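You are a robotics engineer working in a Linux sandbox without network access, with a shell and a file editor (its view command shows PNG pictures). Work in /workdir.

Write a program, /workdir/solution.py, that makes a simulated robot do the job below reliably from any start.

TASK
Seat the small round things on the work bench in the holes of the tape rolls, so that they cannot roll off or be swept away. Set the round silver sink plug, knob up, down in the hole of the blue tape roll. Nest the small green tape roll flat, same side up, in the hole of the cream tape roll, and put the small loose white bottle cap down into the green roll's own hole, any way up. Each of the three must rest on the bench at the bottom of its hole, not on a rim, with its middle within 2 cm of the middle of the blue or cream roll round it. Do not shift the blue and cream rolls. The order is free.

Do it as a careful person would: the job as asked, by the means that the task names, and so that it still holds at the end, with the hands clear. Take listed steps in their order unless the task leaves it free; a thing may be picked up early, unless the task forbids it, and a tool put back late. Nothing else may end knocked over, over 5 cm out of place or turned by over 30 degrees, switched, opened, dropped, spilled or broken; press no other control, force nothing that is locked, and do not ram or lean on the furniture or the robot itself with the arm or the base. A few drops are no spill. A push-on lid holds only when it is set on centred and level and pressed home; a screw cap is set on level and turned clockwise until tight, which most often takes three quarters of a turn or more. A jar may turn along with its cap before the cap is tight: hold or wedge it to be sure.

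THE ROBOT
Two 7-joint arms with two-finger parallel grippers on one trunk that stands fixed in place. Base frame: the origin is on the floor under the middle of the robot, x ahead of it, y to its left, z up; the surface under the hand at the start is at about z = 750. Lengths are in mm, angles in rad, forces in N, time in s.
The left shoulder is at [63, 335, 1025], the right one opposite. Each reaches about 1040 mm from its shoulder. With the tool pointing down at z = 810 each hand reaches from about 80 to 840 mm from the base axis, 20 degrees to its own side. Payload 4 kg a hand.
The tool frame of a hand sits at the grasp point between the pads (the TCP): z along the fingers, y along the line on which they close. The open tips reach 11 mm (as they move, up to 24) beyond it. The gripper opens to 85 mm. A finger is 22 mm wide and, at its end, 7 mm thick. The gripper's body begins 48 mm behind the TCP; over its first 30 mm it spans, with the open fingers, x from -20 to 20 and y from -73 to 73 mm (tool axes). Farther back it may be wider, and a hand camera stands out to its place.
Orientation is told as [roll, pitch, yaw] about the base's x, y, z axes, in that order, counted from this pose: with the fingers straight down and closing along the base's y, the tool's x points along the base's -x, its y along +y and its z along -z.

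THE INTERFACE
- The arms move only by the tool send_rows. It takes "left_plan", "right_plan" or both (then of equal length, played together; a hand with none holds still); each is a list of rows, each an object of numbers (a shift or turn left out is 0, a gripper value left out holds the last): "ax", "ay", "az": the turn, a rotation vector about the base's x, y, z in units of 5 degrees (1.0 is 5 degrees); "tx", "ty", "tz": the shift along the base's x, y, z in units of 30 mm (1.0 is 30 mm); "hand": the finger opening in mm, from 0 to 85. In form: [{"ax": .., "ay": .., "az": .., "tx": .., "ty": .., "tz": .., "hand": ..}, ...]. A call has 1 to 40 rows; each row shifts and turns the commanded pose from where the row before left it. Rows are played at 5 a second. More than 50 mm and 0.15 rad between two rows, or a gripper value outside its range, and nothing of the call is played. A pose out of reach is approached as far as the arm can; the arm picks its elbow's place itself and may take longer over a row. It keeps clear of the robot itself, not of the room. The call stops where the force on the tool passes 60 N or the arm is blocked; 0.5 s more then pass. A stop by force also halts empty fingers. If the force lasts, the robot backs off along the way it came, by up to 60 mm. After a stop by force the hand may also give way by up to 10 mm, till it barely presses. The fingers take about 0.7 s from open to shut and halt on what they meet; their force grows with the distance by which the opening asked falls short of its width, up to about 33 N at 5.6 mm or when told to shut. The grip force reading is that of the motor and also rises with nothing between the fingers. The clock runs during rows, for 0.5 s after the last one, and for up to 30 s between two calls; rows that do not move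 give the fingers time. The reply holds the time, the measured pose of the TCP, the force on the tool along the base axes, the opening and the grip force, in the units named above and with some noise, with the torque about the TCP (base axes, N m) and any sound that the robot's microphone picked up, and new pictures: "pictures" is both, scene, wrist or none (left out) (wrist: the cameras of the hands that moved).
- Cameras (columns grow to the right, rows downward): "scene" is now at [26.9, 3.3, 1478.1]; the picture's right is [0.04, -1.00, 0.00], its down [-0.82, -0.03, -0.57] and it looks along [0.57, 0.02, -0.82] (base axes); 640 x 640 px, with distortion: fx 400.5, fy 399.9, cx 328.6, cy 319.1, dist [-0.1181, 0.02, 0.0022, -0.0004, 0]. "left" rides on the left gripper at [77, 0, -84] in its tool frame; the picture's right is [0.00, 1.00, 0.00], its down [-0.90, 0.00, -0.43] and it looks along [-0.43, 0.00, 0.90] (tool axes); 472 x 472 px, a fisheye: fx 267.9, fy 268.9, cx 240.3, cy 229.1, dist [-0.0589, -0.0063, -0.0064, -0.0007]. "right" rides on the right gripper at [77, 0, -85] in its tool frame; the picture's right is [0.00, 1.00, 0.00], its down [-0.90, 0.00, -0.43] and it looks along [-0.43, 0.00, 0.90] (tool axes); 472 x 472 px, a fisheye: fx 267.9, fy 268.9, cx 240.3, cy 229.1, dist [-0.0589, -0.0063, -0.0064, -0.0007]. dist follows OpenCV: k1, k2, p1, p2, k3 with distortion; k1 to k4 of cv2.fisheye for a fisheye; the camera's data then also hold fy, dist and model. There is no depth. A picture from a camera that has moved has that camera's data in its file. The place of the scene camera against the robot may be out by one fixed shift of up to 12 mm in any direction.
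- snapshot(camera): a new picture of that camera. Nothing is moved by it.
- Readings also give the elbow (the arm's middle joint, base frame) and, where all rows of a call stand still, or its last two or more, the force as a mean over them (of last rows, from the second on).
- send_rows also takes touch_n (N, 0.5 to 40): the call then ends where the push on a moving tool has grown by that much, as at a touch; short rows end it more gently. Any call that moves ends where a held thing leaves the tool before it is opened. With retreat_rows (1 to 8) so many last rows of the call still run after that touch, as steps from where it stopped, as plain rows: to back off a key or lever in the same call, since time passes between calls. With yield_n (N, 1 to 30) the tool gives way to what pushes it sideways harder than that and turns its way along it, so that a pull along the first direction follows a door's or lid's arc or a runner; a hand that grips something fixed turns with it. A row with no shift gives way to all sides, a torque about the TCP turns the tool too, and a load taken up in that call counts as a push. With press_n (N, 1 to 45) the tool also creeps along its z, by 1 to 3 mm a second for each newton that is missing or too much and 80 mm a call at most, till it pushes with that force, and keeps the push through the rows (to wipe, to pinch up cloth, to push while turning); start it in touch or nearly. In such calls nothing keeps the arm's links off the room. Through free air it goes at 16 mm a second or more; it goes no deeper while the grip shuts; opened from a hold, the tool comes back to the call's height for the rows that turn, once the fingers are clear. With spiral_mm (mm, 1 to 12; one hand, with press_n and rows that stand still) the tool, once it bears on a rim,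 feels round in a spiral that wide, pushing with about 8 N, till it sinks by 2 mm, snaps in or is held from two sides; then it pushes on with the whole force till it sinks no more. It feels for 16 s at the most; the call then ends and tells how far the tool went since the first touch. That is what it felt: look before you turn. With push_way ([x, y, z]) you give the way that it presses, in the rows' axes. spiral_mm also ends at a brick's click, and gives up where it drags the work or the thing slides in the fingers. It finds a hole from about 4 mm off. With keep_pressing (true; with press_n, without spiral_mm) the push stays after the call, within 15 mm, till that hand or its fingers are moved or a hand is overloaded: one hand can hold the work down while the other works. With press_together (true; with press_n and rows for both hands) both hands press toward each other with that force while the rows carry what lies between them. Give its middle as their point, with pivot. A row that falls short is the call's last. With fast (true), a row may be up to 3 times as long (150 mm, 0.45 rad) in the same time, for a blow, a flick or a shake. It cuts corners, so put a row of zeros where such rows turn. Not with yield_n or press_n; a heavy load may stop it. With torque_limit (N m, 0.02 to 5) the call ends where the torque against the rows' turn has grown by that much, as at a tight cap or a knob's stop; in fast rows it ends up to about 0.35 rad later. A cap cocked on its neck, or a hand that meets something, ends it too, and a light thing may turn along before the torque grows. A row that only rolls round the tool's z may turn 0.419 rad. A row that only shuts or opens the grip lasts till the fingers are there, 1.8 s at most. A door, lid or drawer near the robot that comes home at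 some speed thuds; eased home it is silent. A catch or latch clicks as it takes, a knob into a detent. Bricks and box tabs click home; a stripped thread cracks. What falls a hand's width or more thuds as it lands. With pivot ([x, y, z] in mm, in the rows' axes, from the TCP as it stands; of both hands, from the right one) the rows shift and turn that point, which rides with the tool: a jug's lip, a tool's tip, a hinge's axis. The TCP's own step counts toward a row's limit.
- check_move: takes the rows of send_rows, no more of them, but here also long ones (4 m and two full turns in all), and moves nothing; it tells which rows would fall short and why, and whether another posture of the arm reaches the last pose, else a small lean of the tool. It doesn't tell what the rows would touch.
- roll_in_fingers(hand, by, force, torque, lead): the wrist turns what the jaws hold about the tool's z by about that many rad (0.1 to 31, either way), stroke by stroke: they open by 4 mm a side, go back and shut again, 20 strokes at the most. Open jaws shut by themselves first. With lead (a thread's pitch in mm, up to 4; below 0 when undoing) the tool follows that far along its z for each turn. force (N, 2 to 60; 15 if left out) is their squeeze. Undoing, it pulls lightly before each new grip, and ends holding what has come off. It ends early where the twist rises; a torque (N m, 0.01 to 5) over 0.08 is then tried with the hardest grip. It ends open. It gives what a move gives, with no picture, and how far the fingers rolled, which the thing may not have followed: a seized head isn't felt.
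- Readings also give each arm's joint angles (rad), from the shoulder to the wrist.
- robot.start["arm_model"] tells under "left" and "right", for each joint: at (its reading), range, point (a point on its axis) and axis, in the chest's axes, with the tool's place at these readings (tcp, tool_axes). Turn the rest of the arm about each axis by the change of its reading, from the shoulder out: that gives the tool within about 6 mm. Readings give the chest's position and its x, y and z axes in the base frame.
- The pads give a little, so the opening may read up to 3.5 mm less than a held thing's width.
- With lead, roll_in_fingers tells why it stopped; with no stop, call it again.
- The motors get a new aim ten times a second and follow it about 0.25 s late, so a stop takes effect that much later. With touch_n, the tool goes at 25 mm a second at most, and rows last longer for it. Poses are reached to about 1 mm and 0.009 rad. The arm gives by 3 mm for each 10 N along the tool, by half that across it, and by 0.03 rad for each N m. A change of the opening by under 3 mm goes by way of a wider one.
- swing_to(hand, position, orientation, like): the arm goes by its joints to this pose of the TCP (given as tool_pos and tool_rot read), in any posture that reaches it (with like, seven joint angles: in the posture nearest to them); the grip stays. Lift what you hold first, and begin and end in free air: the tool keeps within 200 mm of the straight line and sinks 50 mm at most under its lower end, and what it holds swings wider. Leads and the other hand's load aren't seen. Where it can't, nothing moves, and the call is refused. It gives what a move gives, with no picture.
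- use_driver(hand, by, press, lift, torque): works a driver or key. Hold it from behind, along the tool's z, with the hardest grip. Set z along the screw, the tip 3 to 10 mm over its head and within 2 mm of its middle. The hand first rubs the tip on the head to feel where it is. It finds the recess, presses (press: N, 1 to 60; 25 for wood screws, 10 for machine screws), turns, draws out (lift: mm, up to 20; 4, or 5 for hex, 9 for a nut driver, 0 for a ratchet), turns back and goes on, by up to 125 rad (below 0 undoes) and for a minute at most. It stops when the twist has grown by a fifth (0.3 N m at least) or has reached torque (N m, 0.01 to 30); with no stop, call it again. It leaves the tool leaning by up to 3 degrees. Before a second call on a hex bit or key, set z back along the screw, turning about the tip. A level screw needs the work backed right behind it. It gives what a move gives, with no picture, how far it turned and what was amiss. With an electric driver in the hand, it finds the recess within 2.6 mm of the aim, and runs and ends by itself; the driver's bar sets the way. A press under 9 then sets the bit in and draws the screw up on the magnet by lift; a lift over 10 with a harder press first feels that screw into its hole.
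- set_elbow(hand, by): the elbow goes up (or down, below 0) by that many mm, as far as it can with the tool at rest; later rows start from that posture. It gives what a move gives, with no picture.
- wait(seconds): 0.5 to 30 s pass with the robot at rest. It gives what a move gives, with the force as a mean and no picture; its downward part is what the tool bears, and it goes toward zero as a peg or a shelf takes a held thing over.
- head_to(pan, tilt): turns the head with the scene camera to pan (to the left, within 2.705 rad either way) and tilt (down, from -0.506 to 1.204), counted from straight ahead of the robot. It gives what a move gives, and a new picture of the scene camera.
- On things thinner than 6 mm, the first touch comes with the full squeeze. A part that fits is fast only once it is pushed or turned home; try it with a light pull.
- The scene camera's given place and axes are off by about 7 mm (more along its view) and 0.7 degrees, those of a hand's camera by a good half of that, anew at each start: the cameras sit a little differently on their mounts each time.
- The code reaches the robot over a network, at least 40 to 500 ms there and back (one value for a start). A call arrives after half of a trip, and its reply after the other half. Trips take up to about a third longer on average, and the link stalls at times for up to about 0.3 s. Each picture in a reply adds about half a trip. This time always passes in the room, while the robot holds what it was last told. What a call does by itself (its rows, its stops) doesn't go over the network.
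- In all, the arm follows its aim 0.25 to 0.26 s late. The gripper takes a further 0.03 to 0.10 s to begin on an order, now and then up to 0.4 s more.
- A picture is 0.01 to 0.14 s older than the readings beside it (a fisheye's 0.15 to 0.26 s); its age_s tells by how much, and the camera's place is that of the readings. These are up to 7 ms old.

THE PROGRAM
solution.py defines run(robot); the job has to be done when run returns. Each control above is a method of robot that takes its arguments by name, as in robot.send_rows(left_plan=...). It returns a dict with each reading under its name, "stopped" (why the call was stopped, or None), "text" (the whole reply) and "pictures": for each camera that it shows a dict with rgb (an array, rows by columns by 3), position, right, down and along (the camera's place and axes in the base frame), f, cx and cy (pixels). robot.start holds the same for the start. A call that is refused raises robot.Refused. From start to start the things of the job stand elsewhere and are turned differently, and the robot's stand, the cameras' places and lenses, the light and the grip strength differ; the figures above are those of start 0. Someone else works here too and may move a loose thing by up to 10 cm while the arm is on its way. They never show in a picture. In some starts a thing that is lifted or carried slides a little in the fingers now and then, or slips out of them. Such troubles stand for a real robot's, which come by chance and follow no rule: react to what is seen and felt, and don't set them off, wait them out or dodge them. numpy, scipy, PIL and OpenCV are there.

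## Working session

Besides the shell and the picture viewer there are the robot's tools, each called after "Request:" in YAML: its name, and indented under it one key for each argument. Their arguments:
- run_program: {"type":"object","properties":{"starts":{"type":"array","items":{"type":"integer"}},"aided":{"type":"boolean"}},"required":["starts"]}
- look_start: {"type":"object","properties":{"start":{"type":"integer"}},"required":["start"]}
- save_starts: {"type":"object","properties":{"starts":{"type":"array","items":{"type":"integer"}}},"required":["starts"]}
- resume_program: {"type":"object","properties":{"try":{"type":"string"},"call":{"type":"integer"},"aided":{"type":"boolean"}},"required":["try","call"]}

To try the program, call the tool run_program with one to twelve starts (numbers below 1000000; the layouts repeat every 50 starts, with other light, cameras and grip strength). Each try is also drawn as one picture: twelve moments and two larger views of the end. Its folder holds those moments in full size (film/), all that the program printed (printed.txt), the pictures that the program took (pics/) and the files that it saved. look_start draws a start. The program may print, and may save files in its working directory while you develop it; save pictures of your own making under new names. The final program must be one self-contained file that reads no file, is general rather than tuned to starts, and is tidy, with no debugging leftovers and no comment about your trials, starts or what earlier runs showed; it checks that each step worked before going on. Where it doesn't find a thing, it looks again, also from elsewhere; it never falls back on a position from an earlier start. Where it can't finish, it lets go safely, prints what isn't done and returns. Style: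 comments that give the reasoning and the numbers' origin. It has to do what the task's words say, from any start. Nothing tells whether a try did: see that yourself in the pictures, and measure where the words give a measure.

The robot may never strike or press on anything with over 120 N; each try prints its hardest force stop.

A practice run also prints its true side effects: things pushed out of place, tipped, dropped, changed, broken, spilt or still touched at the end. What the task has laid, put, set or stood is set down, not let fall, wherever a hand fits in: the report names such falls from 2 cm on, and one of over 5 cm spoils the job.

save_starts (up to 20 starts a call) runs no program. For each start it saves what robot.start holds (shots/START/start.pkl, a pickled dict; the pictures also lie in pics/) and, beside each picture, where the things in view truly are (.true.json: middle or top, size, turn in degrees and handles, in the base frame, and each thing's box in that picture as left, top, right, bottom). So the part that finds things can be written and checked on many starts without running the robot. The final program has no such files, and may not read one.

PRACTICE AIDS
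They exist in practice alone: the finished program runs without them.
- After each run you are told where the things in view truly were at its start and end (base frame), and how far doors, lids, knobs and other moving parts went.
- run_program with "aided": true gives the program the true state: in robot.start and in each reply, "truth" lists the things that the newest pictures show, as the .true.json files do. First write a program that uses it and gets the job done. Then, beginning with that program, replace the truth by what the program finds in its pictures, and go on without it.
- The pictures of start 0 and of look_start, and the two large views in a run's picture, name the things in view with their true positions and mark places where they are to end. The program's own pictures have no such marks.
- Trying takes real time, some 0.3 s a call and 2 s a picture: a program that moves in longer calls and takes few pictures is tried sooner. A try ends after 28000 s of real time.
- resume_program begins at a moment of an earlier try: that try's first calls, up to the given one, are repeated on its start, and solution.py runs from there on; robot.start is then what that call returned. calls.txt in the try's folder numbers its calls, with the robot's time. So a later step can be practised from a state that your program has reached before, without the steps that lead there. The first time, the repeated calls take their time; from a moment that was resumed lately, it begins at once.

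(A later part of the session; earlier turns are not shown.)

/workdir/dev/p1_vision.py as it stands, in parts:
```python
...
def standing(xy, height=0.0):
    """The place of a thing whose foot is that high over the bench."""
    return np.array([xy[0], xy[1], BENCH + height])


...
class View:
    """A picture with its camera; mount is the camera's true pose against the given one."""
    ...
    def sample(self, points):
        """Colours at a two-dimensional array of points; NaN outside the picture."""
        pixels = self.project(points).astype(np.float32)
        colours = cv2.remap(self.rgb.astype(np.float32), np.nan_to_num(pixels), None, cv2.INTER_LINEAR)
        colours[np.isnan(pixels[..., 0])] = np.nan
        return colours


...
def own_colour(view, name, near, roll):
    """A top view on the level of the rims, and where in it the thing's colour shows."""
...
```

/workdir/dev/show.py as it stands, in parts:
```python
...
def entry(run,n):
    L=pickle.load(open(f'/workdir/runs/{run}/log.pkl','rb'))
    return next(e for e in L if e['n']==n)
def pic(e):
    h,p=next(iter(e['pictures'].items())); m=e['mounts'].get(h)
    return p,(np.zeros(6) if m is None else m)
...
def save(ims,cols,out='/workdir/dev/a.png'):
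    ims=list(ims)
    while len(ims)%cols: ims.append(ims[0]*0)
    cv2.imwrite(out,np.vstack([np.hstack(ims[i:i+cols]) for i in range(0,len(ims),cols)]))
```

```bash
cd /workdir/dev && cat p2_motion.py
```

```text
SHOULDER = {"left": np.array([63.0, 335.0, 1025.0]), "right": np.array([63.0, -335.0, 1025.0])}
# Here an arm is out of the other's way and out of the head's view of the bench.
PARK = {"left": np.array([175.0, 750.0, 1080.0]), "right": np.array([450.0, -520.0, 1080.0])}
FINGERS_DOWN = np.diag([-1.0, 1.0, -1.0])
WRIST = 309.5  # from the wrist's middle to the TCP, in the arm model
OPEN = 85.0
TILTS = np.radians(np.arange(71))  # beyond 70 degrees the gripper's body would meet the bench
# At this tilt the hand camera looks straight down on what the fingers hold, and it stands only
# 34 mm instead of 77 mm out toward whatever is behind the thing.
USUAL_TILT = np.radians(25)

# The hand works with its camera ahead. heading is the way that the camera stands out, and the
# fingers point forward along it by tilt; so they always close along a level line.
Pose = namedtuple("Pose", "position heading tilt")


class Setback(Exception):
    """A step did not go as meant; the hand lets go and the step begins anew with a look."""


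class Hopeless(Exception):
    """Another attempt at the step would be of no use."""


def azimuth(hand, xy):
    away = xy[..., :2] - SHOULDER[hand][:2]
    return np.arctan2(away[..., 1], away[..., 0])


def tool_axes(heading, tilt):
    return Rotation.from_euler("zyz", [np.pi, -tilt, heading]).as_matrix() @ FINGERS_DOWN


def tips_at(xy, height, heading, tilt, opening):
    """The pose with the fingertips either side of xy, their lowest corner that high over the bench."""
    # The fingers swing on 57 mm links: their tips are 11 mm beyond the TCP when open, 24 when shut.
    beyond = np.sqrt(57.15**2 - (opening / 2 - 5.9) ** 2) - 32.85
    # The pads are 22 mm wide. The more they tilt, the nearer their low corner is brought to xy,
    # since that corner is what reaches down along a round thing's side.
    back = beyond * np.sin(tilt) - 11 * np.cos(tilt) + 11 * np.tan(np.pi / 4 - tilt)
    z = BENCH + height + beyond * np.cos(tilt) + 11 * np.sin(tilt)
    return Pose(np.append(xy[:2] - back * unit(heading), z), heading, tilt)


def raised(pose, by):
    return pose._replace(position=pose.position + [0.0, 0.0, by])


# Where the wrist is at each tilt, for fingertips on the bench at the origin and heading 0.
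WRIST_PLACES = np.array([tips_at(np.zeros(2), 0.0, 0.0, tilt, 30.0).position - WRIST * tool_axes(0.0, tilt)[:, 2]
                         for tilt in TILTS])


def reachable(hand, xy, turn=0.0, heights=(5.0, 50.0)):
    """For each of TILTS, whether the tips get to xy, heading that far off the line from the shoulder.

    The arm model lets the wrist be 260 to 735 mm from the shoulder. Some of that is left unused,
    as the arm is exact only with a bend in the elbow; the steepest tilts are the last resort.
    """
    ahead = unit(azimuth(hand, xy) + turn)[..., None, :] * WRIST_PLACES[:, :1]
    level = np.linalg.norm(xy[..., None, :2] + ahead - SHOULDER[hand][:2], axis=-1)
    spans = np.array([np.hypot(level, WRIST_PLACES[:, 2] + height - SHOULDER[hand][2]) for height in heights])
    return ((spans > 330.0) & (spans < np.interp(TILTS, [0.8, 1.15], [715.0, 730.0]))).all(0)


def nearest_tilt(allowed, wanted=USUAL_TILT):
    return TILTS[allowed][abs(TILTS[allowed] - wanted).argmin()]


class Arm:
    """One arm: its last readings, its commanded pose (aim) and its camera's mount once measured."""

    def __init__(self, robot, hand):
        self.robot, self.hand = robot, hand
        self.mount = None
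        self.parked = False
        self._read(robot.start)
        # Count the heading's full turns so that coming round to the working heading brings the
        # last joint to the middle of its range and not against its end.
        last_joint = robot.start[hand + "_joint angles"][6] * robot.start["arm_model"][hand]["axis"][6][2]
        self._aim_as_measured(azimuth(hand, self.position) + last_joint)

    def _read(self, reply):
        self.position = np.array(reply[self.hand + "_tool_pos"])
        self.axes = Rotation.from_euler("xyz", reply[self.hand + "_tool_rot"]).as_matrix() @ FINGERS_DOWN
        self.opening = reply[self.hand + "_gripper_width"]
        self.picture = (reply.get("pictures") or {}).get(self.hand)

    def _aim_as_measured(self, near_heading):
        heading = np.arctan2(self.axes[0, 1], -self.axes[1, 1])
        heading += 2 * np.pi * np.round((near_heading - heading) / (2 * np.pi))
        self.aim = Pose(self.position, heading, np.arctan2(self.axes[:2, 2] @ unit(heading), -self.axes[2, 2]))

    def _send(self, rows, **options):
        reply = self.robot.send_rows(**{self.hand + "_plan": rows}, **options)
        self._read(reply)
        return reply["stopped"]

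    def _rows_to(self, poses, step):
        """Rows along straight lines through the poses, each with the heading that it ends at."""
        last = self.aim
        for pose in poses:
            turn = np.hypot(pose.heading - last.heading, pose.tilt - last.tilt)
            count = 1 + int(max(np.linalg.norm(pose.position - last.position) / step, turn / 0.13))
            angles = np.linspace(last[1:], pose[1:], count + 1)
            for before, after in zip(angles, angles[1:]):
                spin = Rotation.from_matrix(tool_axes(*after) @ tool_axes(*before).T).as_rotvec()
                values = [*(spin / np.radians(5)), *((pose.position - last.position) / count / 30)]
                yield dict(zip(("ax", "ay", "az", "tx", "ty", "tz"), map(float, values))), after[0]
            last = pose

    def move(self, *poses, step=45.0, opening=None, picture=False, gently=False):
        """Goes through the poses, step mm a row. Going gently it halts at a touch, and says so."""
        rows, headings = map(list, zip(*self._rows_to(poses, step)))
        if opening is not None:
            rows[0]["hand"] = float(opening)
        if picture:
            rows += [{"tx": 0.0}] * 3  # the arm is 0.25 s late and the picture 0.26 s old
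        self.parked = False
        for first in range(0, len(rows), 40):
            options = {"touch_n": 3.0} if gently else {}  # well over the force reading's noise
            if picture and first + 40 >= len(rows):
                options["pictures"] = "wrist"
            stopped = self._send(rows[first:first + 40], **options)
            if stopped:
                self._aim_as_measured(np.mean(headings[min(first, len(headings) - 1):first + 40]))
                if gently and "as was asked" in stopped:
                    return True
                raise Setback(stopped)
        self.aim = poses[-1]
        if np.linalg.norm(self.position - self.aim.position) > 10.0:
            self._aim_as_measured(self.aim.heading)
            raise Setback("the arm fell short of its aim")
        return False

    def correct(self, position):
        """Takes out the millimetre or two by which a long move misses."""
        for _ in range(2):
            miss = position - self.position
            if np.linalg.norm(miss) > 0.8:
                self.move(self.aim._replace(position=self.aim.position + miss))

    def grip(self, opening):
        self._send([{"hand": float(np.clip(opening, 0.0, OPEN))}])

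    def swing(self, goal, **options):
        """Goes round the shoulder, on an arc that keeps high for as long as it can."""
        shoulder = SHOULDER[self.hand][:2]
        start, end = (np.array([np.linalg.norm(pose.position[:2] - shoulder), azimuth(self.hand, pose.position),
                                pose.position[2], pose.heading, pose.tilt]) for pose in (self.aim, goal))
        poses = []
        for share in (0.25, 0.5, 0.75):
            distance, angle, z, heading, tilt = start + share * (end - start)
            z += abs(end[2] - start[2]) * share * (1 - share)
            poses.append(Pose(np.append(shoulder + distance * unit(angle), z), heading, tilt))
        self.move(*poses, goal, **options)

    def travel(self, goal, **options):
        (self.swing if self.parked else self.move)(goal, **options)

    def park(self):
        if not self.parked:
            self.swing(Pose(PARK[self.hand], azimuth(self.hand, PARK[self.hand]), 0.0), opening=OPEN)
            self.parked = True

    def look_at(self, xy, height, turn=0.0):
        """A picture of the spot, with the tips that high and short of it, out of the camera's way."""
        outward = unit(azimuth(self.hand, xy))
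        for nearer in sorted(range(-100, 500, 20), key=abs):
            spot = xy[:2] - 45.0 * unit(azimuth(self.hand, xy) + turn) - nearer * outward
            # A turned hand gains no reach by tilting; it would only look away from the spot.
            tilts = reachable(self.hand, spot, turn, (height,)) & ((turn == 0) | (TILTS <= USUAL_TILT))
            if tilts.any():
                # The wrist may flip where the fingers tilt as much as the forearm, which is steep
                # near the shoulder. By the arm model, this keeps them 0.2 rad short of that.
                wanted = np.interp(np.linalg.norm(spot - SHOULDER[self.hand][:2]), [330.0, 620.0], [0.0, USUAL_TILT])
                pose = tips_at(spot, height, azimuth(self.hand, spot) + turn, nearest_tilt(tilts, wanted), OPEN)
                self.travel(pose, opening=OPEN, picture=True)
                return self.picture
        raise Setback("no view of the spot is within reach")
```

```bash
cd /workdir/dev && cat p3_job.py
```

```text
HOSTS = {"plug": "blue", "green": "cream", "cap": "green"}  # each thing's roll, in the order of work
BIG_ROLL = {"plug": "blue", "green": "cream", "cap": "cream"}
LABELS = {"blue": "blue roll", "cream": "cream roll", "green": "green roll", "plug": "plug", "cap": "cap"}
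# How each thing is held: its width between the pads, the opening before the grip, the height of
# the tips over its foot, the lowest that the tips may go over its hole, and the most tilt there.
# The plug is held by its knob and goes right down. No finger fits into the 7 and 3 mm gaps round
# the other two, so they are held by their top 9 mm and let go with the tips 1 mm over the rim,
# by when they are well inside their holes.
Grip = namedtuple("Grip", "width opening tips floor most_tilt")
GRIPS = {
    "plug": Grip(20.5, 45.0, 12.0, 0.0, np.radians(45)),
    "green": Grip(61.5, OPEN, 10.0, 26.0, np.radians(30)),
    "cap": Grip(27.5, 55.0, 9.0, 20.0, np.radians(30)),
}
Plan = namedtuple("Plan", "hand turn tilt direct")
WORK_AREA = (np.array([250.0, -600.0]), np.array([1150.0, 1000.0]))  # what the arms can reach ahead
CLOSE_LOOK, WIDE_LOOK = 60.0, 160.0  # heights of the tips; the wide look shows 300 mm all round
# Heights of a carried thing's foot: so low over bare bench that a slip is harmless, and over the
# rolls (25 mm) with room to spare for a thing that sags in the fingers.
CARRY_LOW, CARRY_HIGH = 15.0, 41.0
ATTEMPTS = 14


class Job:
    def __init__(self, robot):
        self.robot = robot
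        self.arms = {hand: Arm(robot, hand) for hand in SHOULDER}
        self.arm = None  # the arm that is out over the bench; the other is parked
        self.places = {}  # where each thing was last seen
        self.measured = set()  # the things whose place is from a hand camera, not the head's
        self.in_view = set()  # the things in the last look
        self.axis = None  # the angle of the cap's axis, if the last look showed it on its side
        self.bare = None  # the bench from the head, and each spot's distance from its edge or clutter
        self.held = None  # the name of the thing in the fingers
        self.offset = None  # its foot in the tool's frame
        self.handled = set()  # the things that have been in the fingers
        self.rolls_missed = 0  # how often a hole was gone when a thing arrived over it

    # Finding things

    def head_view(self, aside=0.0):
        """The head starts out turned toward the work, and the work area lies more to the left."""
        self.use(None)
        pan = 0.5 * self.robot.start["head pan, tilt"][0] + 0.1 + aside
        return View(self.robot.head_to(pan=pan, tilt=0.9)["pictures"]["scene"])

    def survey(self):
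        """First places of all things, good to 40 mm, and the map of the bare bench."""
        view = self.head_view()
        top = TopView(view, *WORK_AREA, 0.0, 4.0)
        bare = ndimage.gaussian_filter(top.share["bench"] * top.seen, 1.0) > 0.5
        for name, shape in SHAPES.items():
            spots = [xy for xy in candidates(view, name, *WORK_AREA) if self.gap(xy, name) > 0]
            if spots:
                self.places[name] = standing(spots[0])
                # The things of the job move, so they are wiped from the map, with what they hide.
                behind = (spots[0] - view.position[:2]) * shape.height / (view.position[2] - BENCH)
                bare |= top.distance(spots[0] + behind / 2) < shape.radius + 25.0
        distance = ndimage.distance_transform_edt(np.pad(bare[1:-1, 1:-1], 1)) * top.cell
        # Shadows on the floor have the bench's colour too; the bench is the largest such patch.
        patches = ndimage.label(distance > 30.0)[0]
        bench = patches == np.bincount(patches[patches > 0], minlength=1).argmax()
        self.bare = top, np.where(bench, distance, np.minimum(distance, 30.0))

    def gap(self, xy, *but):
        """The distance from the spots xy to the nearest thing of the job."""
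        return np.min([np.linalg.norm(xy - place[:2], axis=-1) - SHAPES[name].radius
                       for name, place in self.places.items() if name not in but]
                      + [np.full(xy.shape[:-1], np.inf)], axis=0)

    def room(self, xy, *but):
        """Like gap, with the clutter and the bench's edges counted too."""
        top, distance = self.bare
        # The map's border is never bare, so spots beyond it may take the border's value.
        cells = np.clip(np.round((xy - top.low) / top.cell), 0, np.subtract(distance.shape, 1)).astype(int)
        return np.minimum(self.gap(xy, *but), distance[cells[..., 0], cells[..., 1]])

    def use(self, hand):
        """Parks the other arm, and has this one's camera measured before it is first trusted."""
        for arm in self.arms.values():
            if arm.hand != hand:
                arm.park()
        self.arm = self.arms.get(hand)
        if self.arm and self.arm.mount is None:
            self.calibrate(hand)

    def calibrate(self, hand):
        """The camera sits up to 5 mm off its given place, more than the holes have to spare.

        Views of one big roll from different sides and heights agree only for the true mount.
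        """
        def remoteness(roll):
            return np.linalg.norm(self.places[roll][:2] - SHOULDER[hand][:2]) if roll in self.places else np.inf

        arm = self.arms[hand]
        for roll in sorted(("blue", "cream"), key=remoteness):
            for xy, _ in self.leads(roll, close_first=False):
                self.arm = arm
                pictures, guesses = [], []
                for height, turn in ((WIDE_LOOK, 0.0), (CLOSE_LOOK, -1.1), (40.0, 0.0), (CLOSE_LOOK, 1.1)):
                    pictures.append(arm.look_at(xy, height, turn))
                    spots = candidates(View(pictures[-1]), roll, xy - 200.0, xy + 200.0)
                    if len(spots) == 0:
                        break
                    xy = spots[0]
                    guesses.append(standing(xy))
                else:
                    fit = fit_thing(pictures, np.zeros(6), roll, guesses, ON_BENCH, calibrate=True)
                    if fit.support > 0.6:
                        arm.mount, self.places[roll] = fit.mount, fit.place
                        self.measured.add(roll)
                        return
        raise Setback("neither big roll is to be seen")

    def leads(self, name, close_first=True):
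        """Where to look for the thing and from how high: its last place, then all that the head finds."""
        if name in self.measured and close_first:
            yield self.places[name][:2], CLOSE_LOOK
        if name in self.places:
            yield self.places[name][:2], WIDE_LOOK
        for aside in (0.0, 0.5, -0.5):
            for xy in candidates(self.head_view(aside), name, *WORK_AREA)[:2]:
                if any(reachable(hand, xy).any() for hand in self.arms):
                    yield xy, WIDE_LOOK

    def look(self, subject, xy, height):
        """Looks at the spot for the subject, and notes all other things that show."""
        nearest = min(self.arms, key=lambda hand: np.linalg.norm(xy - SHOULDER[hand][:2]))
        self.use(self.arm.hand if self.arm and reachable(self.arm.hand, xy).any() else nearest)
        picture = self.arm.look_at(xy, height)
        self.in_view, self.axis = set(), None
        for name in SHAPES:
            # In its hole a thing lacks the surroundings that it is told by, so the hole is tried too.
            known = [self.places[other][:2] for other in (name, HOSTS.get(name)) if other in self.places]
            place = recognise(picture, self.arm.mount, name, xy, known)
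            if place is not None:
                self.in_view.add(name)
                # A glimpse from the side is less exact than an earlier look from above.
                if name == subject or name not in self.measured or np.linalg.norm(place - self.places[name]) > 4.0:
                    self.places[name] = place
                self.measured.add(name)
        if subject == "cap" and subject not in self.in_view:
            lying = cap_on_its_side(View(picture, self.arm.mount), xy, self.places["cream"])
            if lying:
                self.in_view.add(subject)
                self.places[subject], self.axis = standing(lying[0]), lying[1]

    def find(self, name):
        """Ends with the thing measured from close above."""
        for xy, height in self.leads(name):
            self.look(name, xy, height)
            if name in self.in_view and (height > CLOSE_LOOK or np.linalg.norm(self.places[name][:2] - xy) > 30.0):
                self.look(name, self.places[name][:2], CLOSE_LOOK)
            if name in self.in_view:
                return
        raise Hopeless(f"the {LABELS[name]} is not to be seen")

    # Planning

    def plan(self, name, host):
        """The arm, turn and tilt of the grip, and whether that grip serves over the hole as well."""
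        xy, grip = self.places[name][:2], GRIPS[name]
        options = []
        for hand in self.arms:
            # With clutter close behind the thing, the camera must not stand out far.
            hemmed_in = name not in self.handled and self.room(xy + 60.0 * unit(azimuth(hand, xy)), *SHAPES) < 60.0
            serving = reachable(hand, self.places[host]) & (TILTS <= grip.most_tilt) & (TILTS >= 0.33 * hemmed_in)
            # A cap on its side is held across its axis; it fits its hole that way too.
            turns = np.radians(np.arange(-90, 91, 15))
            for turn in turns if self.axis is None else [np.arctan(np.tan(self.axis - azimuth(hand, xy)))]:
                across = unit(azimuth(hand, xy) + turn + np.pi / 2) * (grip.opening / 2 + 4.0)
                # 18 mm round a fingertip's middle holds its corners with 5 mm to spare.
                cramped = max(0.0, 18.0 - self.gap(xy + np.array([across, -across]), name).min())
                fetch = reachable(hand, xy, turn) & reachable(hand, xy)
                direct = fetch & serving
                for tilts in (direct, fetch):
                    if tilts.any():
                        plan = Plan(hand, turn, nearest_tilt(tilts), tilts is direct)
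                        # In degrees of tilt: room for the fingers comes first, then saving a
                        # second grip, then saving a change of arms.
                        cost = (np.degrees(abs(plan.tilt - USUAL_TILT) + 0.3 * abs(turn)) + 20.0 * cramped
                                + 60.0 * (not plan.direct) + 12.0 * self.arms[hand].parked)
                        options.append((cost, plan))
        if not options:
            raise Hopeless(f"the {LABELS[name]} is out of reach")
        return min(options)[1]

    def spots_in_reach(self, tilt):
        """A grid of spots that the working arm can carry a thing to at this tilt."""
        spots = self.bare[0].xy[::5, ::5].reshape(-1, 2)
        return spots[reachable(self.arm.hand, spots)[:, abs(TILTS - tilt).argmin()]]

    def stopover(self, name, host, tilt):
        """A free spot to fetch a far thing to, from where one grip takes it into its hole."""
        spots, goal = self.spots_in_reach(tilt), self.places[host][:2]
        onward = np.any([reachable(hand, spots) & reachable(hand, goal) & (TILTS < USUAL_TILT)
                         for hand in self.arms], axis=(0, 2))
        way = np.linalg.norm(spots - self.places[name][:2], axis=1) + np.linalg.norm(spots - goal, axis=1)
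        merit = np.minimum(self.room(spots, name), 100.0) - 0.15 * way - 100.0 * ~onward
        return spots[merit.argmax()]

    def route(self, name, goal, tilt):
        """Spots along a way with one bend that keeps off other things, clutter and the bench's edges."""
        start = self.places[name][:2]
        bends = np.vstack([(start + goal) / 2, self.spots_in_reach(tilt)])
        legs = [np.linspace(start, bends, 25, axis=1), np.linspace(bends, goal, 25, axis=1)]
        at_goal = [other for other, place in self.places.items() if np.linalg.norm(place[:2] - goal) < 20.0]
        cost = 0.0
        for leg in legs:
            crowding = np.maximum(SHAPES[name].radius + 60.0 - self.room(leg, name, *at_goal), 0.0) / 20.0
            cost += np.linalg.norm(leg[:, -1] - leg[:, 0], axis=1) * (1.0 + crowding**2).mean(1)
        return np.vstack([leg[cost.argmin()] for leg in legs])

    # Handling

    def foot(self):
        return self.arm.position + self.arm.axes @ self.offset

    def holding_at(self, xy, height):
        """The pose that has the held thing's foot that high over the spot."""
        heading, tilt = azimuth(self.arm.hand, xy), self.arm.aim.tilt
        return Pose(standing(xy, height) - tool_axes(heading, tilt) @ self.offset, heading, tilt)

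    def tip_height(self):
        at_bench = tips_at(np.zeros(2), 0.0, 0.0, self.arm.aim.tilt, self.arm.opening)
        return self.arm.position[2] - at_bench.position[2]

    def pick(self, name, plan):
        arm, grip = self.arm, GRIPS[name]
        # A roll that is only fetched is gripped over its whole height.
        tips = 3.0 if name == "green" and not plan.direct else grip.tips
        heading = azimuth(arm.hand, self.places[name]) + plan.turn
        arm.travel(raised(tips_at(self.places[name], tips, heading, plan.tilt, grip.width), 35.0),
                   opening=grip.opening, picture=True)
        if self.axis is None:
            fit = fit_thing([arm.picture], arm.mount, name, self.places[name], ON_BENCH)
            if fit.support < 0.5:
                raise Setback("it is no longer where it was seen")
            self.places[name] = fit.place
        pose = tips_at(self.places[name], tips, heading, plan.tilt, grip.width)
        if arm.move(pose, step=5.0, gently=True):
            raise Setback("the fingers met something on their way down")
        arm.correct(pose.position)
        # 8 mm short of the width gives the full force, and no snap that would flip a slipping thing.
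        arm.grip(grip.width - 8.0)
        self.handled.add(name)
        # The fingers centre the thing between them.
        self.held, self.offset = name, (self.places[name] - arm.position) @ arm.axes * [1.0, 0.0, 1.0]
        if not self.grips_right():
            raise Setback("the fingers did not close on it")

    def grips_right(self):
        return abs(self.arm.opening - GRIPS[self.held].width) < 3.5

    def sits_right(self):
        """Measures the held thing in the last picture: has it slid no more than can be made up for?"""
        arm, expected = self.arm, self.foot()
        if not self.grips_right():
            raise Setback("it slipped out of the fingers")
        # The cap is too small to show its height by its size, and in the hand's shadow it may not
        # show at all; but however it hangs, it clears the rims, and the touch guards its way in.
        is_cap = self.held == "cap"
        freedom = between_pads(arm.aim.heading)[: 2 if is_cap else 3]
        fit = fit_thing([arm.picture], arm.mount, self.held, expected, freedom)
        if fit.support < 0.5:
            return is_cap
        # Nothing slides upward, and believing so would take it over the rims too low.
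        slide = np.minimum(fit.place - expected, [np.inf, np.inf, 0.0])
        self.offset = self.offset + slide @ arm.axes
        return np.linalg.norm(slide) < 5.0

    def carry(self, way):
        """Takes the held thing along the way, low until it must pass over something.

        Returns the spot where it left the low level, which is free to put the thing back on.
        """
        free = self.gap(way, self.held) > SHAPES[self.held].radius + 25.0
        end = len(way) - 1 if free.all() else max(free.argmin() - 1, 0)
        bend = len(way) // 2
        low, high = ([bend, end], []) if end > bend else ([end], [bend])
        self.arm.move(raised(self.arm.aim, CARRY_LOW), *(self.holding_at(way[i], CARRY_LOW) for i in low),
                      step=25.0, picture=True)
        if end < len(way) - 1:
            if not self.sits_right():
                raise Setback("it has slid in the fingers")
            self.arm.move(*(self.holding_at(way[i], CARRY_HIGH) for i in [end, *high, -1]), step=25.0, picture=True)
        return way[end]

    def seat(self, host, origin, refuge):
        """Lowers the held thing into the hole under it, or else takes it back to free bench."""
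        arm, grip = self.arm, GRIPS[self.held]
        fit = fit_thing([arm.picture], arm.mount, host, self.places[host], ON_BENCH)
        if fit.support < 0.3:
            # Once, someone may have moved it. If it happens again, the hand may be what moves it.
            self.rolls_missed += 1
            self.take_back(origin, (Hopeless if self.rolls_missed > 1 else Setback)("the roll has moved"))
        if not self.sits_right():
            self.take_back(refuge, Setback("it has slid in the fingers"))
        over_rim = self.holding_at(fit.place[:2], SHAPES[host].height + 6.0)
        if arm.move(over_rim, step=5.0, gently=True):
            self.take_back(refuge, Setback("it met something over the hole"))
        arm.correct(over_rim.position)
        # Down to the bench, and 3 mm more to be sure of the touch, or till the tips near the rim.
        depth = min(self.foot()[2] - BENCH + 3.0, self.tip_height() - grip.floor)
        bottom = arm.position[2] - depth
        if arm.move(raised(arm.aim, -depth), step=4.0, gently=True) and arm.position[2] > bottom + 7.0:
            self.take_back(refuge, Setback("it came down on the rim"))
        self.release()

    def take_back(self, xy, why):
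        self.arm.move(raised(self.arm.aim, BENCH + CARRY_HIGH + 5.0 - self.foot()[2]),
                      self.holding_at(xy, CARRY_HIGH + 5.0), step=25.0)
        raise why

    def release(self):
        self.places[self.held] = standing(self.foot())
        self.arm.grip(GRIPS[self.held].width + 12.0)
        self.held = None

    def clear_hand(self):
        """Sets down whatever the hand holds, where it is, and lifts the fingers clear."""
        if self.held:
            if self.arm.opening > GRIPS[self.held].width - 6.0:
                self.arm.move(raised(self.arm.aim, BENCH - 2.0 - self.foot()[2]), step=4.0, gently=True)
            self.release()
        if self.arm and self.tip_height() < CLOSE_LOOK - 10.0:
            self.arm.move(raised(self.arm.aim, CLOSE_LOOK - self.tip_height()), step=15.0)

    def nudge(self, name, host, middle):
        """Pushes a thing that a slip has left on a rim into its hole, or else off the roll."""
        radius, hole = SHAPES[name].radius, self.places[host][:2]
        out = np.linalg.norm(middle - hole)
        way = (middle - hole) / out
        # From 56 mm out it leans on the roll's outside, and pushing it in would shift the roll.
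        if out < (62.0 if name == "cap" else 45.0):
            way, end = -way, hole + (SHAPES[host].hole + radius) / 2 * way
        else:
            end = hole + 100.0 * way  # far enough to catch the plug's knob if the tips ride over its edge
        start = middle - (radius + 12.0) * way  # clear of it even if its middle is misjudged
        # The shut tips are 22 by 14 mm; one of their flat sides is turned to face the way.
        arm = self.arm
        quarters, turn = np.divmod(np.arctan2(way[1], way[0]) - azimuth(arm.hand, middle) + np.pi / 4, np.pi / 2)
        turn -= np.pi / 4
        tilts = reachable(arm.hand, np.array([start, end]), turn).all(0)
        if not tilts.any():
            raise Hopeless(f"the {LABELS[name]} lies askew out of reach")
        start, end = (tips_at(xy - (7.0 if quarters % 2 else 11.0) * way, RIM + 2.0, azimuth(arm.hand, middle) + turn,
                              nearest_tilt(tilts, 0.0), 0.0) for xy in (start, end))
        arm.move(raised(start, CLOSE_LOOK - RIM), opening=0.0)
        if arm.move(start, step=5.0, gently=True):
            raise Setback("the fingers met something on their way down")
        arm.correct(start.position)
        arm.move(end, step=4.0, gently=True)

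    # The steps

    def is_inside(self, name, host, xy):
        """Its outline is inside the hole, which puts it within 11 mm of the big roll's middle."""
        return np.linalg.norm(xy - self.places[host][:2]) < SHAPES[host].hole - SHAPES[name].radius + 2.0

    def askew(self, name, host):
        """Looks down the hole. Returns the thing's middle if it is on or in the roll but not flat."""
        self.find(host)
        if name in self.in_view or name not in self.handled:
            return None
        return perched(View(self.arm.picture, self.arm.mount), name, self.places[BIG_ROLL[name]])

    def attempt(self, name, host):
        """Returns True if the thing is seen to be seated; else it has one go at that."""
        if self.bare is None:
            self.survey()
        if name not in self.handled and name in self.places and host in self.places:
            self.use(self.plan(name, host).hand)
        middle = self.askew(name, host)
        if middle is not None:
            # With their middles that far in, plug and cap cannot stay up on a rim; the green roll can.
            if name != "green" and self.is_inside(name, host, middle):
                return True
            again = self.askew(name, host)
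            if again is None or np.linalg.norm(again - middle) > 6.0:
                raise Setback("it is not at rest")
            self.nudge(name, host, again)
            return False
        if name not in self.in_view or not self.is_inside(name, host, self.places[name][:2]):
            self.find(name)
        if self.is_inside(name, host, self.places[name][:2]):
            return True
        plan = self.plan(name, host)
        self.use(plan.hand)
        goal = self.places[host][:2] if plan.direct else self.stopover(name, host, plan.tilt)
        self.pick(name, plan)
        origin = self.places[name][:2]
        refuge = self.carry(self.route(name, goal, plan.tilt))
        if plan.direct:
            self.seat(host, origin, refuge)
        return False

    def step(self, name, host):
        """Returns None once the thing is seen seated, else why it is not."""
        why = None
        for _ in range(ATTEMPTS):
            try:
                self.clear_hand()
                if self.attempt(name, host):
                    return None
                why = "it was not seen to be seated"
            except (Setback, self.robot.Refused) as setback:
                why = str(setback)
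                print(f"{LABELS[name]}: {why}; looking again")
            except Hopeless as reason:
                return str(reason)
        return why

    def withdraw(self):
        """Lets go and takes both hands away from the bench."""
        for _ in range(3):
            try:
                self.clear_hand()
                return self.use(None)
            except (Setback, self.robot.Refused) as setback:
                print(f"The hands are not clear yet: {setback}")


def run(robot):
    job = Job(robot)
    undone = {}
    try:
        # The second round checks that the earlier steps have held through the later ones.
        for name, host in [*HOSTS.items(), *HOSTS.items()][:-1]:
            if not undone.get(name):
                undone[name] = f"the {LABELS[host]} is not seated" if undone.get(host) else job.step(name, host)
    finally:
        job.withdraw()
    for name, host in HOSTS.items():
        if undone[name]:
            print(f"Not done: the {LABELS[name]} into the {LABELS[host]}, because {undone[name]}.")
    if not any(undone.values()):
        print("Done: the plug, the green roll and the cap are seen seated.")
```

```bash
cd /workdir/dev && for f in spy.py inject.py cfg.py build.sh st.sh tr.sh t_askew.py v4.py sum.py inj.sh; do echo "=== $f"; cat $f; done; ls ../runs | tail -40
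```

```text
=== spy.py


# ---------------- development only ----------------
import builtins, pickle, time, traceback
_F = open('trace.txt', 'w')
def trace(*a): builtins.print(*a, file=_F, flush=True)
def print(*a): trace('>>>', *a); builtins.print(*[str(x)[:110] for x in a])
np.set_printoptions(precision=1, suppress=True, linewidth=200)
_N = {'plug': 'plug', 'insulating tape': 'green', 'yellow oil bottle cap': 'cap'}
TRUE = {}; LOG = []; ROLLS = []; TAG = ['']
def _note(o):
    for t in o.get('truth', []):
        n = _N.get(t['name'])
        if n:
            k = (tuple(t['centre']), t['tilt'])
            if n in TRUE and TRUE[n] != k: trace('          truth', n, k)
            TRUE[n] = k
    r = [np.array(t['centre'][:2]) for t in o.get('truth', []) if t['name'] == 'masking tape']
    for x in r:
        ROLLS[:] = [y for y in ROLLS if np.linalg.norm(x - y) > 60] + [x]
def terr(name, place):
    if name in TRUE:
        c = place + [0, 0, SHAPES[name].height / 2]
        return c - TRUE[name][0]
    if name in ('blue', 'cream') and ROLLS: return min((place[:2] - r for r in ROLLS), key=np.linalg.norm)
    return None
class Spy:
    def __init__(s, robot): s.r = robot; s.start = robot.start; s.Refused = robot.Refused; s.n = 0; _note(robot.start)
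    def __getattr__(s, k):
        f = getattr(s.r, k)
        def g(**kw):
            o = f(**kw); s.n += 1
            if k == 'send_rows':
                h = 'left' if 'left_plan' in kw else 'right'
                trace(f"{s.n:3d} {o['clock']:6.1f} {h[0]} {TAG[-1]:10s} n{len(kw[h + '_plan']):<2d}", np.array(o[h + '_tool_pos']), 'w', o[h + '_gripper_width'], o[h + '_grip_force'],
                      'q', np.array(o[h + '_joint angles']), (o['stopped'] or '')[:75], [l for l in o['text'].split('\n') if 'sound' in l or 'heard' in l] or '')
            else: trace(f"{s.n:3d}", k, kw)
            if o.get('pictures'):
                _note(o); LOG.append(dict(n=s.n, tag=TAG[-1], pictures=o['pictures'], true=dict(TRUE), rolls=list(ROLLS), mounts={h: a.mount for h, a in JOB[0].arms.items()} if JOB else {}))
            return o
        return g
JOB = []
def _wrap(name):
    f = getattr(Job, name)
    def g(self, *a, **kw):
        JOB[:] = [self]; TAG.append(name)
        try: r = f(self, *a, **kw)
        finally: TAG.pop()
        if name == 'survey': trace('    survey', {k: (v[:2], terr(k, v)) for k, v in self.places.items()})
        if name == 'calibrate': trace('    mount', self.arm.mount[:3], self.arm.mount[3:] * 1000)
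        if name == 'look': trace('    look', a[0], a[2], ' '.join(f"{k}{'(LYING)' if k == 'cap' and self.axis is not None else ''} {terr(k, self.places[k]) if TRUE else self.places[k][:2]}" for k in self.in_view))
        if name == 'askew' and r is not None: trace('    NOT FLAT', a[0], r - self.places[a[1]][:2], terr(a[0], standing(r)))
        if name == 'plan': trace('    plan', a, r.hand, int(np.degrees(r.turn)), round(np.degrees(r.tilt)), r.direct)
        if name == 'route': trace('    route', r[0], r[25], r[-1])
        return r
    setattr(Job, name, g)
for _n in ('survey', 'calibrate', 'look', 'plan', 'route', 'pick', 'carry', 'seat', 'clear_hand', 'nudge', 'take_back', 'head_view', 'askew'): _wrap(_n)
_fit = fit_thing
def fit_thing(pictures, mount, name, guess, freedom, *a, **kw):
    f = _fit(pictures, mount, name, guess, freedom, *a, **kw)
    if TAG[-1] != 'look':
        trace('      fit', name, 'sup', round(f.support, 2), 'moved', f.place[:3] - np.reshape(guess, (-1, 3))[0], 'err', terr(name, f.place), TRUE.get(name, (0, ''))[1])
    return f
_run = run
def setup(robot): pass
def run(robot):
    t = time.process_time(); spy = Spy(robot)
    try:
        setup(spy); _run(spy)
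    except Exception: print(traceback.format_exc()[-100:]); trace(traceback.format_exc())
    trace('cpu', time.process_time() - t, 'END', TRUE, ROLLS)
    pickle.dump(LOG, open('log.pkl', 'wb'))
=== inject.py

# ---- fault injection (development only): each thing is let fall once beside the middle of its hole
import zlib
def setup(robot):
    rng = np.random.default_rng(zlib.crc32(robot.start['pictures']['scene']['rgb'].tobytes()) + SEED)
    todo = {n: list(rng.choice(DROPS[n], COUNT.get(n, 1))) for n in DROPS}
    seat = Job.seat
    def faulty(self, host, origin, refuge):
        name = self.held
        if not todo.get(name): return seat(self, host, origin, refuge)
        d = todo[name].pop(); w = refuge - self.places[host][:2]; way = unit(np.arctan2(w[1], w[0]) + rng.uniform(-.5, .5))
        TAG.append('INJECT'); trace('INJECT', name, d, way); builtins.print('inject', name, d)
        try:
            if d > 100:   # laid on its side
                xy = self.places[host][:2] + d * way
                self.arm.move(self.holding_at(xy, CARRY_HIGH), step=25.0)
                h = azimuth(self.arm.hand, xy); t = self.arm.aim.tilt; spin = rng.choice([-1.5, -1.1, 1.1, 1.5])
                self.arm.move(Pose(standing(xy, 41.0) - tool_axes(h + spin, t) @ self.offset, h + spin, t), step=10.0)
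                t -= np.radians(64)
                self.arm.move(Pose(standing(xy, 22.0) - tool_axes(h + spin, t) @ self.offset, h + spin, t), step=10.0)
                self.arm.grip(GRIPS[name].width + 8); self.arm.move(raised(self.arm.aim, 50.0))
                self.arm.move(self.arm.aim._replace(tilt=0.3), opening=10.0, picture=True)
            else:
                self.arm.move(self.holding_at(self.places[host][:2] + d * way, CARRY_HIGH), step=25.0)
                self.arm.grip(GRIPS[name].width + 8); self.arm.grip(GRIPS[name].width - 8)
                self.arm.move(self.holding_at(self.places[host][:2], CARRY_HIGH), step=25.0, picture=True)
        finally: TAG.pop()
        raise Setback('injected slip')
    Job.seat = faulty
=== cfg.py
SEED = 1; COUNT = {}
DROPS = {'plug': [16, 28, 46, 58, 70], 'green': [16, 24, 46, 58, 70], 'cap': [15, 30, 46, 60, 130, 130]}
=== build.sh
#!/bin/bash
# build.sh [extra dev files]: the program, followed by the named development tails
cd /workdir/dev; cat p0_head.py p1_vision.py p2_motion.py p3_job.py > prog.py; cat prog.py "$@" > ../solution.py; python3 -m py_compile ../solution.py; rm -rf ../__pycache__
=== st.sh
#!/bin/bash
# the story of each run: injections, truth at rest, askew sightings, nudges and messages
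for d in /workdir/runs/$1; do echo -n "== ${d##*/}: "; awk '/INJECT/{on=1} on' $d/trace.txt | python3 -c "
import sys,re
o=[]
for l in sys.stdin:
    if m:=re.match(r'INJECT (\w+) (\d+)',l): o.append('\n  INJ %s %s:'%m.groups())
    elif m:=re.search(r'truth (\w+) \(\((.*?), (.*?), (.*?)\), (\d+)',l):
        z=float(m[4]); o.append('(%s z%.0f %sdeg)'%(m[1][0],z-750,m[5])) if z<795 else None
    elif 'NOT FLAT' in l: o.append('askew')
    elif m:=re.match(r' *(\d+) .* nudge',l):
        if not o or not o[-1].startswith('NUDGE'): o.append('NUDGE#'+m[1])
    elif 'LYING' in l: o.append('lying')
    elif 'head_to' in l: o.append('HEAD')
    elif l.startswith('>>>') and 'injected' not in l: o.append('['+re.sub('stopped in row.*?: ','',l[4:].strip())[:48]+']')
print(' '.join(o))"; done
=== tr.sh
#!/bin/bash
sed -e 's/ q \[[^]]*\]//' /workdir/runs/$1/trace.txt | cut -c1-${2:-160}
=== t_askew.py
from show import *
import glob,collections
for d in sorted(sum((glob.glob('/workdir/runs/'+g) for g in sys.argv[1:]),[])):
    L=pickle.load(open(d+'/log.pkl','rb')); out=collections.defaultdict(list); R={}
    for e in L:
        if e['tag'] not in('look','askew'): continue
        p,m=pic(e); v=View(p,m); near=p['position'][:2]
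        for r in e['rolls']:
            if np.linalg.norm(r-near)<40:
                c=np.nanmedian(v.sample(np.array([[[*(r+47*unit(a)),775] for a in np.arange(12)*.52]]))[0],0); k='blue' if c[2]>1.25*c[0] else 'cream'
                R[k]=standing(r)
                for name,(c,t) in e['true'].items():
                    if BIG_ROLL[name]!=k or p['position'][2]>980: continue
                    dd=np.linalg.norm(r-c[:2]); a=perched(v,name,standing(r))
                    if dd>100:
                        if a is not None: out[name,'FALSE'].append(e['n'])
                    elif t>2 or c[2]>(763 if name=='plug' else 759): out[name,c[2],t,round(dd)].append('-' if a is None else f"{np.linalg.norm(a-c[:2]):.0f}/{np.linalg.norm(a-r):.0f}")
        if 'cap' in e['true'] and 'cream' in R:
            c,t=e['true']['cap']; l=cap_on_its_side(v,near,R['cream']); dd=np.linalg.norm(near-c[:2])
            if t==90 and dd<90: out['lying'].append(f"{dd:.0f}:"+('-' if l is None else f"{np.linalg.norm(l[0]-c[:2]):.1f}@{np.degrees(l[1]):.0f}"))
            elif l is not None: out['false lying'].append((e['n'],round(np.linalg.norm(l[0]-c[:2]))))
    print(d[-11:],' | '.join(f"{k} {' '.join(map(str,v[:5]))}" for k,v in out.items()))
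=== v4.py
from show import *
ims=[]
for a in sys.argv[1:]:
    run,n,name=a.split(':'); L=pickle.load(open(f'/workdir/runs/{run}/log.pkl','rb')); e=next(e for e in L if e['n']>=int(n) and e['tag']=='look')
    p,m=pic(e); v=View(p,m); c=np.array(e['true'][name][0][:2]); near=p['position'][:2]
    top=TopView(v,near-250,near+250,RIM,1.0)
    im=np.nan_to_num(v.sample(np.insert(top.xy,2,775,axis=-1))).astype(np.uint8)[...,::-1].copy()
    i,j=np.clip((c-top.low).astype(int),95,400); sl=np.s_[i-95:i+95,j-95:j+95]
    im=cv2.resize(im[sl],None,fx=2,fy=2,interpolation=cv2.INTER_CUBIC)
    for key,col in (('pale',(0,255,0)),('white',(0,0,255))):
        cs=cv2.findContours(cv2.resize(top.share[key][sl].astype(np.float32),None,fx=2,fy=2).__gt__(0.5).astype(np.uint8),cv2.RETR_LIST,cv2.CHAIN_APPROX_NONE)[0]
        cv2.drawContours(im,cs,-1,col,1)
    im=im[::-1,::-1].copy(); cv2.putText(im,f"{run[9:]}#{e['n']}",(5,20),0,.7,(0,255,255),2); ims.append(im)
save(ims,4)
=== sum.py
import sys,glob,re,numpy as np,collections
S=collections.defaultdict(list)
for d in sorted(sum((glob.glob('/workdir/runs/'+g) for g in sys.argv[1:]),[])):
    tag=''
    for l in open(d+'/trace.txt'):
        m=re.match(r'\s*\d+\s+[\d.]+ [lr] (\w+)',l)
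        if m: tag=m.group(1)
        m=re.match(r'\s+fit (\w+) sup ([\d.]+) moved \[(.*?)\].*err (\[(.*?)\])?',l)
        if m:
            e=np.array(m.group(5).split(),float) if m.group(5) else np.zeros(2)
            S[tag,m.group(1)].append((float(m.group(2)),np.linalg.norm(e[:2]),d.split('/')[-1]))
for k,v in sorted(S.items()):
    v.sort(); print(k,len(v),'sup',[(a,c[4:].replace('start','')) for a,b,c in v[:3]],'med',v[len(v)//2][0],'err',[(round(b,1),c[4:].replace('start','')) for a,b,c in sorted(v,key=lambda x:-x[1])[:2]])
=== inj.sh
#!/bin/bash
# the lines that tell the story of a run: truth, looks, nudges and messages
awk '/INJECT/{on=1} on' /workdir/runs/$1/trace.txt | sed -e 's/ q \[[^]]*\]//' | grep -v -E '^ +(plan|route|fit)|head_view| (pick|seat|carry|clear_hand|INJECT) +n' | sed -E 's/^ *([0-9]+) +[0-9.]+ ([lr]) look +n.*/#\1/; s/ +/ /g' | cut -c1-${2:-120} | tr '\n' '|' | sed 's/|INJECT/\nINJECT/g'; echo
006_start2
006_start4
006_start5
006_start6
006_start7
006_start8
007_start0
007_start1
008_start1
008_start11
008_start3
008_start8
009_start0
009_start10
009_start12
009_start15
009_start16
009_start17
009_start2
009_start5
010_start0
010_start10
010_start12
010_start16
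010_start17
010_start2
010_start5
010_start53
011_start1
011_start13
011_start14
011_start4
011_start6
011_start9
012_start1
012_start13
012_start14
012_start4
012_start6
012_start9
```

```bash
cd /workdir/dev && cat show.py && python3 t_askew.py '01[12]_*' | cut -c1-600
```

```text
import sys,pickle; sys.path.insert(0,'/workdir/dev')
from prog import *
def entry(run,n):
    L=pickle.load(open(f'/workdir/runs/{run}/log.pkl','rb'))
    return next(e for e in L if e['n']==n)
def pic(e):
    h,p=next(iter(e['pictures'].items())); m=e['mounts'].get(h)
    return p,(np.zeros(6) if m is None else m)
def tplace(e,name):
    c=np.array(e['true'][name][0],float); c[2]-=SHAPES[name].height/2; return c
def crop(p,m,place,name,half=60,zoom=4,draw=True,window=None):
    v=View(p,m); ax=np.eye(3); c=v.project(place[:3]+ax[:,2]*SHAPES[name].height/2)
    M=np.array([[zoom,0,zoom*(half-c[0])],[0,zoom,zoom*(half-c[1])]],float)
    im=cv2.warpAffine(p['rgb'],M,(2*half*zoom,2*half*zoom),flags=cv2.INTER_CUBIC)[...,::-1].copy()
    f=lambda P:(v.project(P)@M[:,:2].T+M[:,2])
    if draw:
        for r,h,s in CIRCLES[name]:
            P=place[:3]+h*ax[:,2]+r*np.insert(unit(np.arange(24)*np.pi/12),2,0,axis=-1)@ax.T
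            for q in f(P):
                if np.isfinite(q).all(): cv2.circle(im,tuple(q.astype(int)),1,(0,0,255),-1)
    if window:
        for (r,h,rays),col in zip(find_edges(v,name,place,window)[0],((0,255,0),(255,255,0))):
            for q in f(rays@v.axes.T+v.position): cv2.circle(im,tuple(q.astype(int)),1,col,-1)
    return im
def save(ims,cols,out='/workdir/dev/a.png'):
    ims=list(ims)
    while len(ims)%cols: ims.append(ims[0]*0)
    cv2.imwrite(out,np.vstack([np.hstack(ims[i:i+cols]) for i in range(0,len(ims),cols)]))
/011_start1 ('cap', 759.0, 180, 2) - -
011_start13 ('plug', 781.0, 37, 69) 26/67 26/67 14/56 13/73 | ('green', 784.0, 0, 34) 3/37 3/37 2/33 1/33 | ('cap', 764.0, 90, 2) 0/2 1/2 1/2 | lying 11:0.6@90 11:0.5@90 12:0.6@90 9:1.3@90
011_start14 ('plug', 782.0, 41, 9) 15/24 15/24 14/23 15/24 | ('green', 772.0, 27, 83) 5/78 5/78 | false lying (78, 10) | ('cap', 778.0, 0, 11) 2/13 2/13 1/12 | ('cap', 766.0, 129, 7) 5/13 5/12 6/12 6/13 6/13
/011_start4 ('plug', 783.0, 45, 67) 9/58 9/58 | ('cap', 'FALSE') 53 62 77 78 86 | ('green', 773.0, 29, 79) 5/74 5/74
/011_start6 ('plug', 788.0, 0, 31) 3/34 2/33 3/34 3/34 3/34 | ('cap', 'FALSE') 74 83 98 99 107 | ('green', 784.0, 0, 47) 6/53 6/53
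/011_start9 ('plug', 783.0, 42, 9) 15/24 15/25 15/24 15/24 | ('cap', 'FALSE') 49 62 63 | ('cap', 778.0, 17, 25) 1/24 1/24 2/24 | false lying (78, 2) (96, 3)
/012_start1 ('plug', 788.0, 0, 28) 4/32 3/32 1/29 1/28 | ('green', 773.0, 29, 77) 5/72 5/73 | false lying (49, 12) (50, 11) (89, 12)
012_start13 ('plug', 788.0, 0, 29) 1/30 1/30 6/32 6/32 | ('plug', 779.0, 32, 5) 12/17 12/17 | ('green', 784.0, 0, 42) 4/46 4/46 | ('cap', 778.0, 0, 19) 1/20 1/20 2/21 1/20 1/20
012_start14 ('plug', 780.0, 36, 70) 15/55 14/56 | ('green', 774.0, 32, 74) 4/70 4/70
/012_start4 ('plug', 788.0, 0, 28) 2/30 2/30 0/28 1/28 | ('plug', 780.0, 33, 6) 14/20 13/19 13/19 | ('cap', 'FALSE') 42 56 57 65 74 | ('green', 775.0, 33, 71) 4/67 4/67 | ('cap', 784.0, 0, 47) 117/73 117/73 15/62 116/73 15/62
/012_start6 ('plug', 780.0, 33, 72) 10/62 10/63 | ('plug', 775.0, 22, 90) - | ('cap', 'FALSE') 60 74 75 84 93 | ('green', 775.0, 33, 71) 3/68 3/68 | ('cap', 778.0, 0, 18) 1/19 1/19 1/19 1/19 1/19
/012_start9 ('plug', 784.0, 48, 65) 12/54 12/54 | ('cap', 'FALSE') 49 62 63 75 89 | ('green', 775.0, 33, 72) 5/67 5/67 | ('cap', 764.0, 90, 65) 2/66 1/66 138/73 138/73 138/73 | lying 69:2.4@135 68:1.9@133 2:- 56:2.2@135 8:- | false lying (113, 2) (127, 3) (154, 3)
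```

```bash
cd /workdir/dev && python3 v4.py 011_start4:53:cap 011_start6:74:cap 011_start9:49:cap 012_start9:113:cap 012_start9:127:cap 012_start9:154:cap 011_start9:78:cap 011_start14:78:cap; cat > v5.py <<'E'
from show import *
ims=[]
for a in sys.argv[1:]:
    run,n=a.split(':'); e=entry(run,int(n)); p,m=pic(e); v=View(p,m); near=p['position'][:2]
    r=min(e['rolls'],key=lambda r:np.linalg.norm(r-near))
    top,shows=own_colour(v,'cap',r,standing(r))
    im=np.nan_to_num(v.sample(np.insert(top.xy,2,775,axis=-1))).astype(np.uint8)[...,::-1].copy()
    sl=np.s_[125:375,125:375]; im=cv2.resize(im[sl],None,fx=1.5,fy=1.5)
    cs=cv2.findContours(cv2.resize(shows[sl].astype(np.uint8),None,fx=1.5,fy=1.5),cv2.RETR_LIST,cv2.CHAIN_APPROX_NONE)[0]
    cv2.drawContours(im,cs,-1,(0,0,255),1); im=im[::-1,::-1].copy(); cv2.putText(im,a[2:],(5,20),0,.6,(0,255,255),2); ims.append(im)
save(ims,4,'/workdir/dev/b.png')
E
python3 v5.py 011_start4:53 011_start6:74 011_start9:49 012_start9:49 012_start4:42 012_start6:60 012_start9:113 012_start9:127
```

```text
(no output)
```

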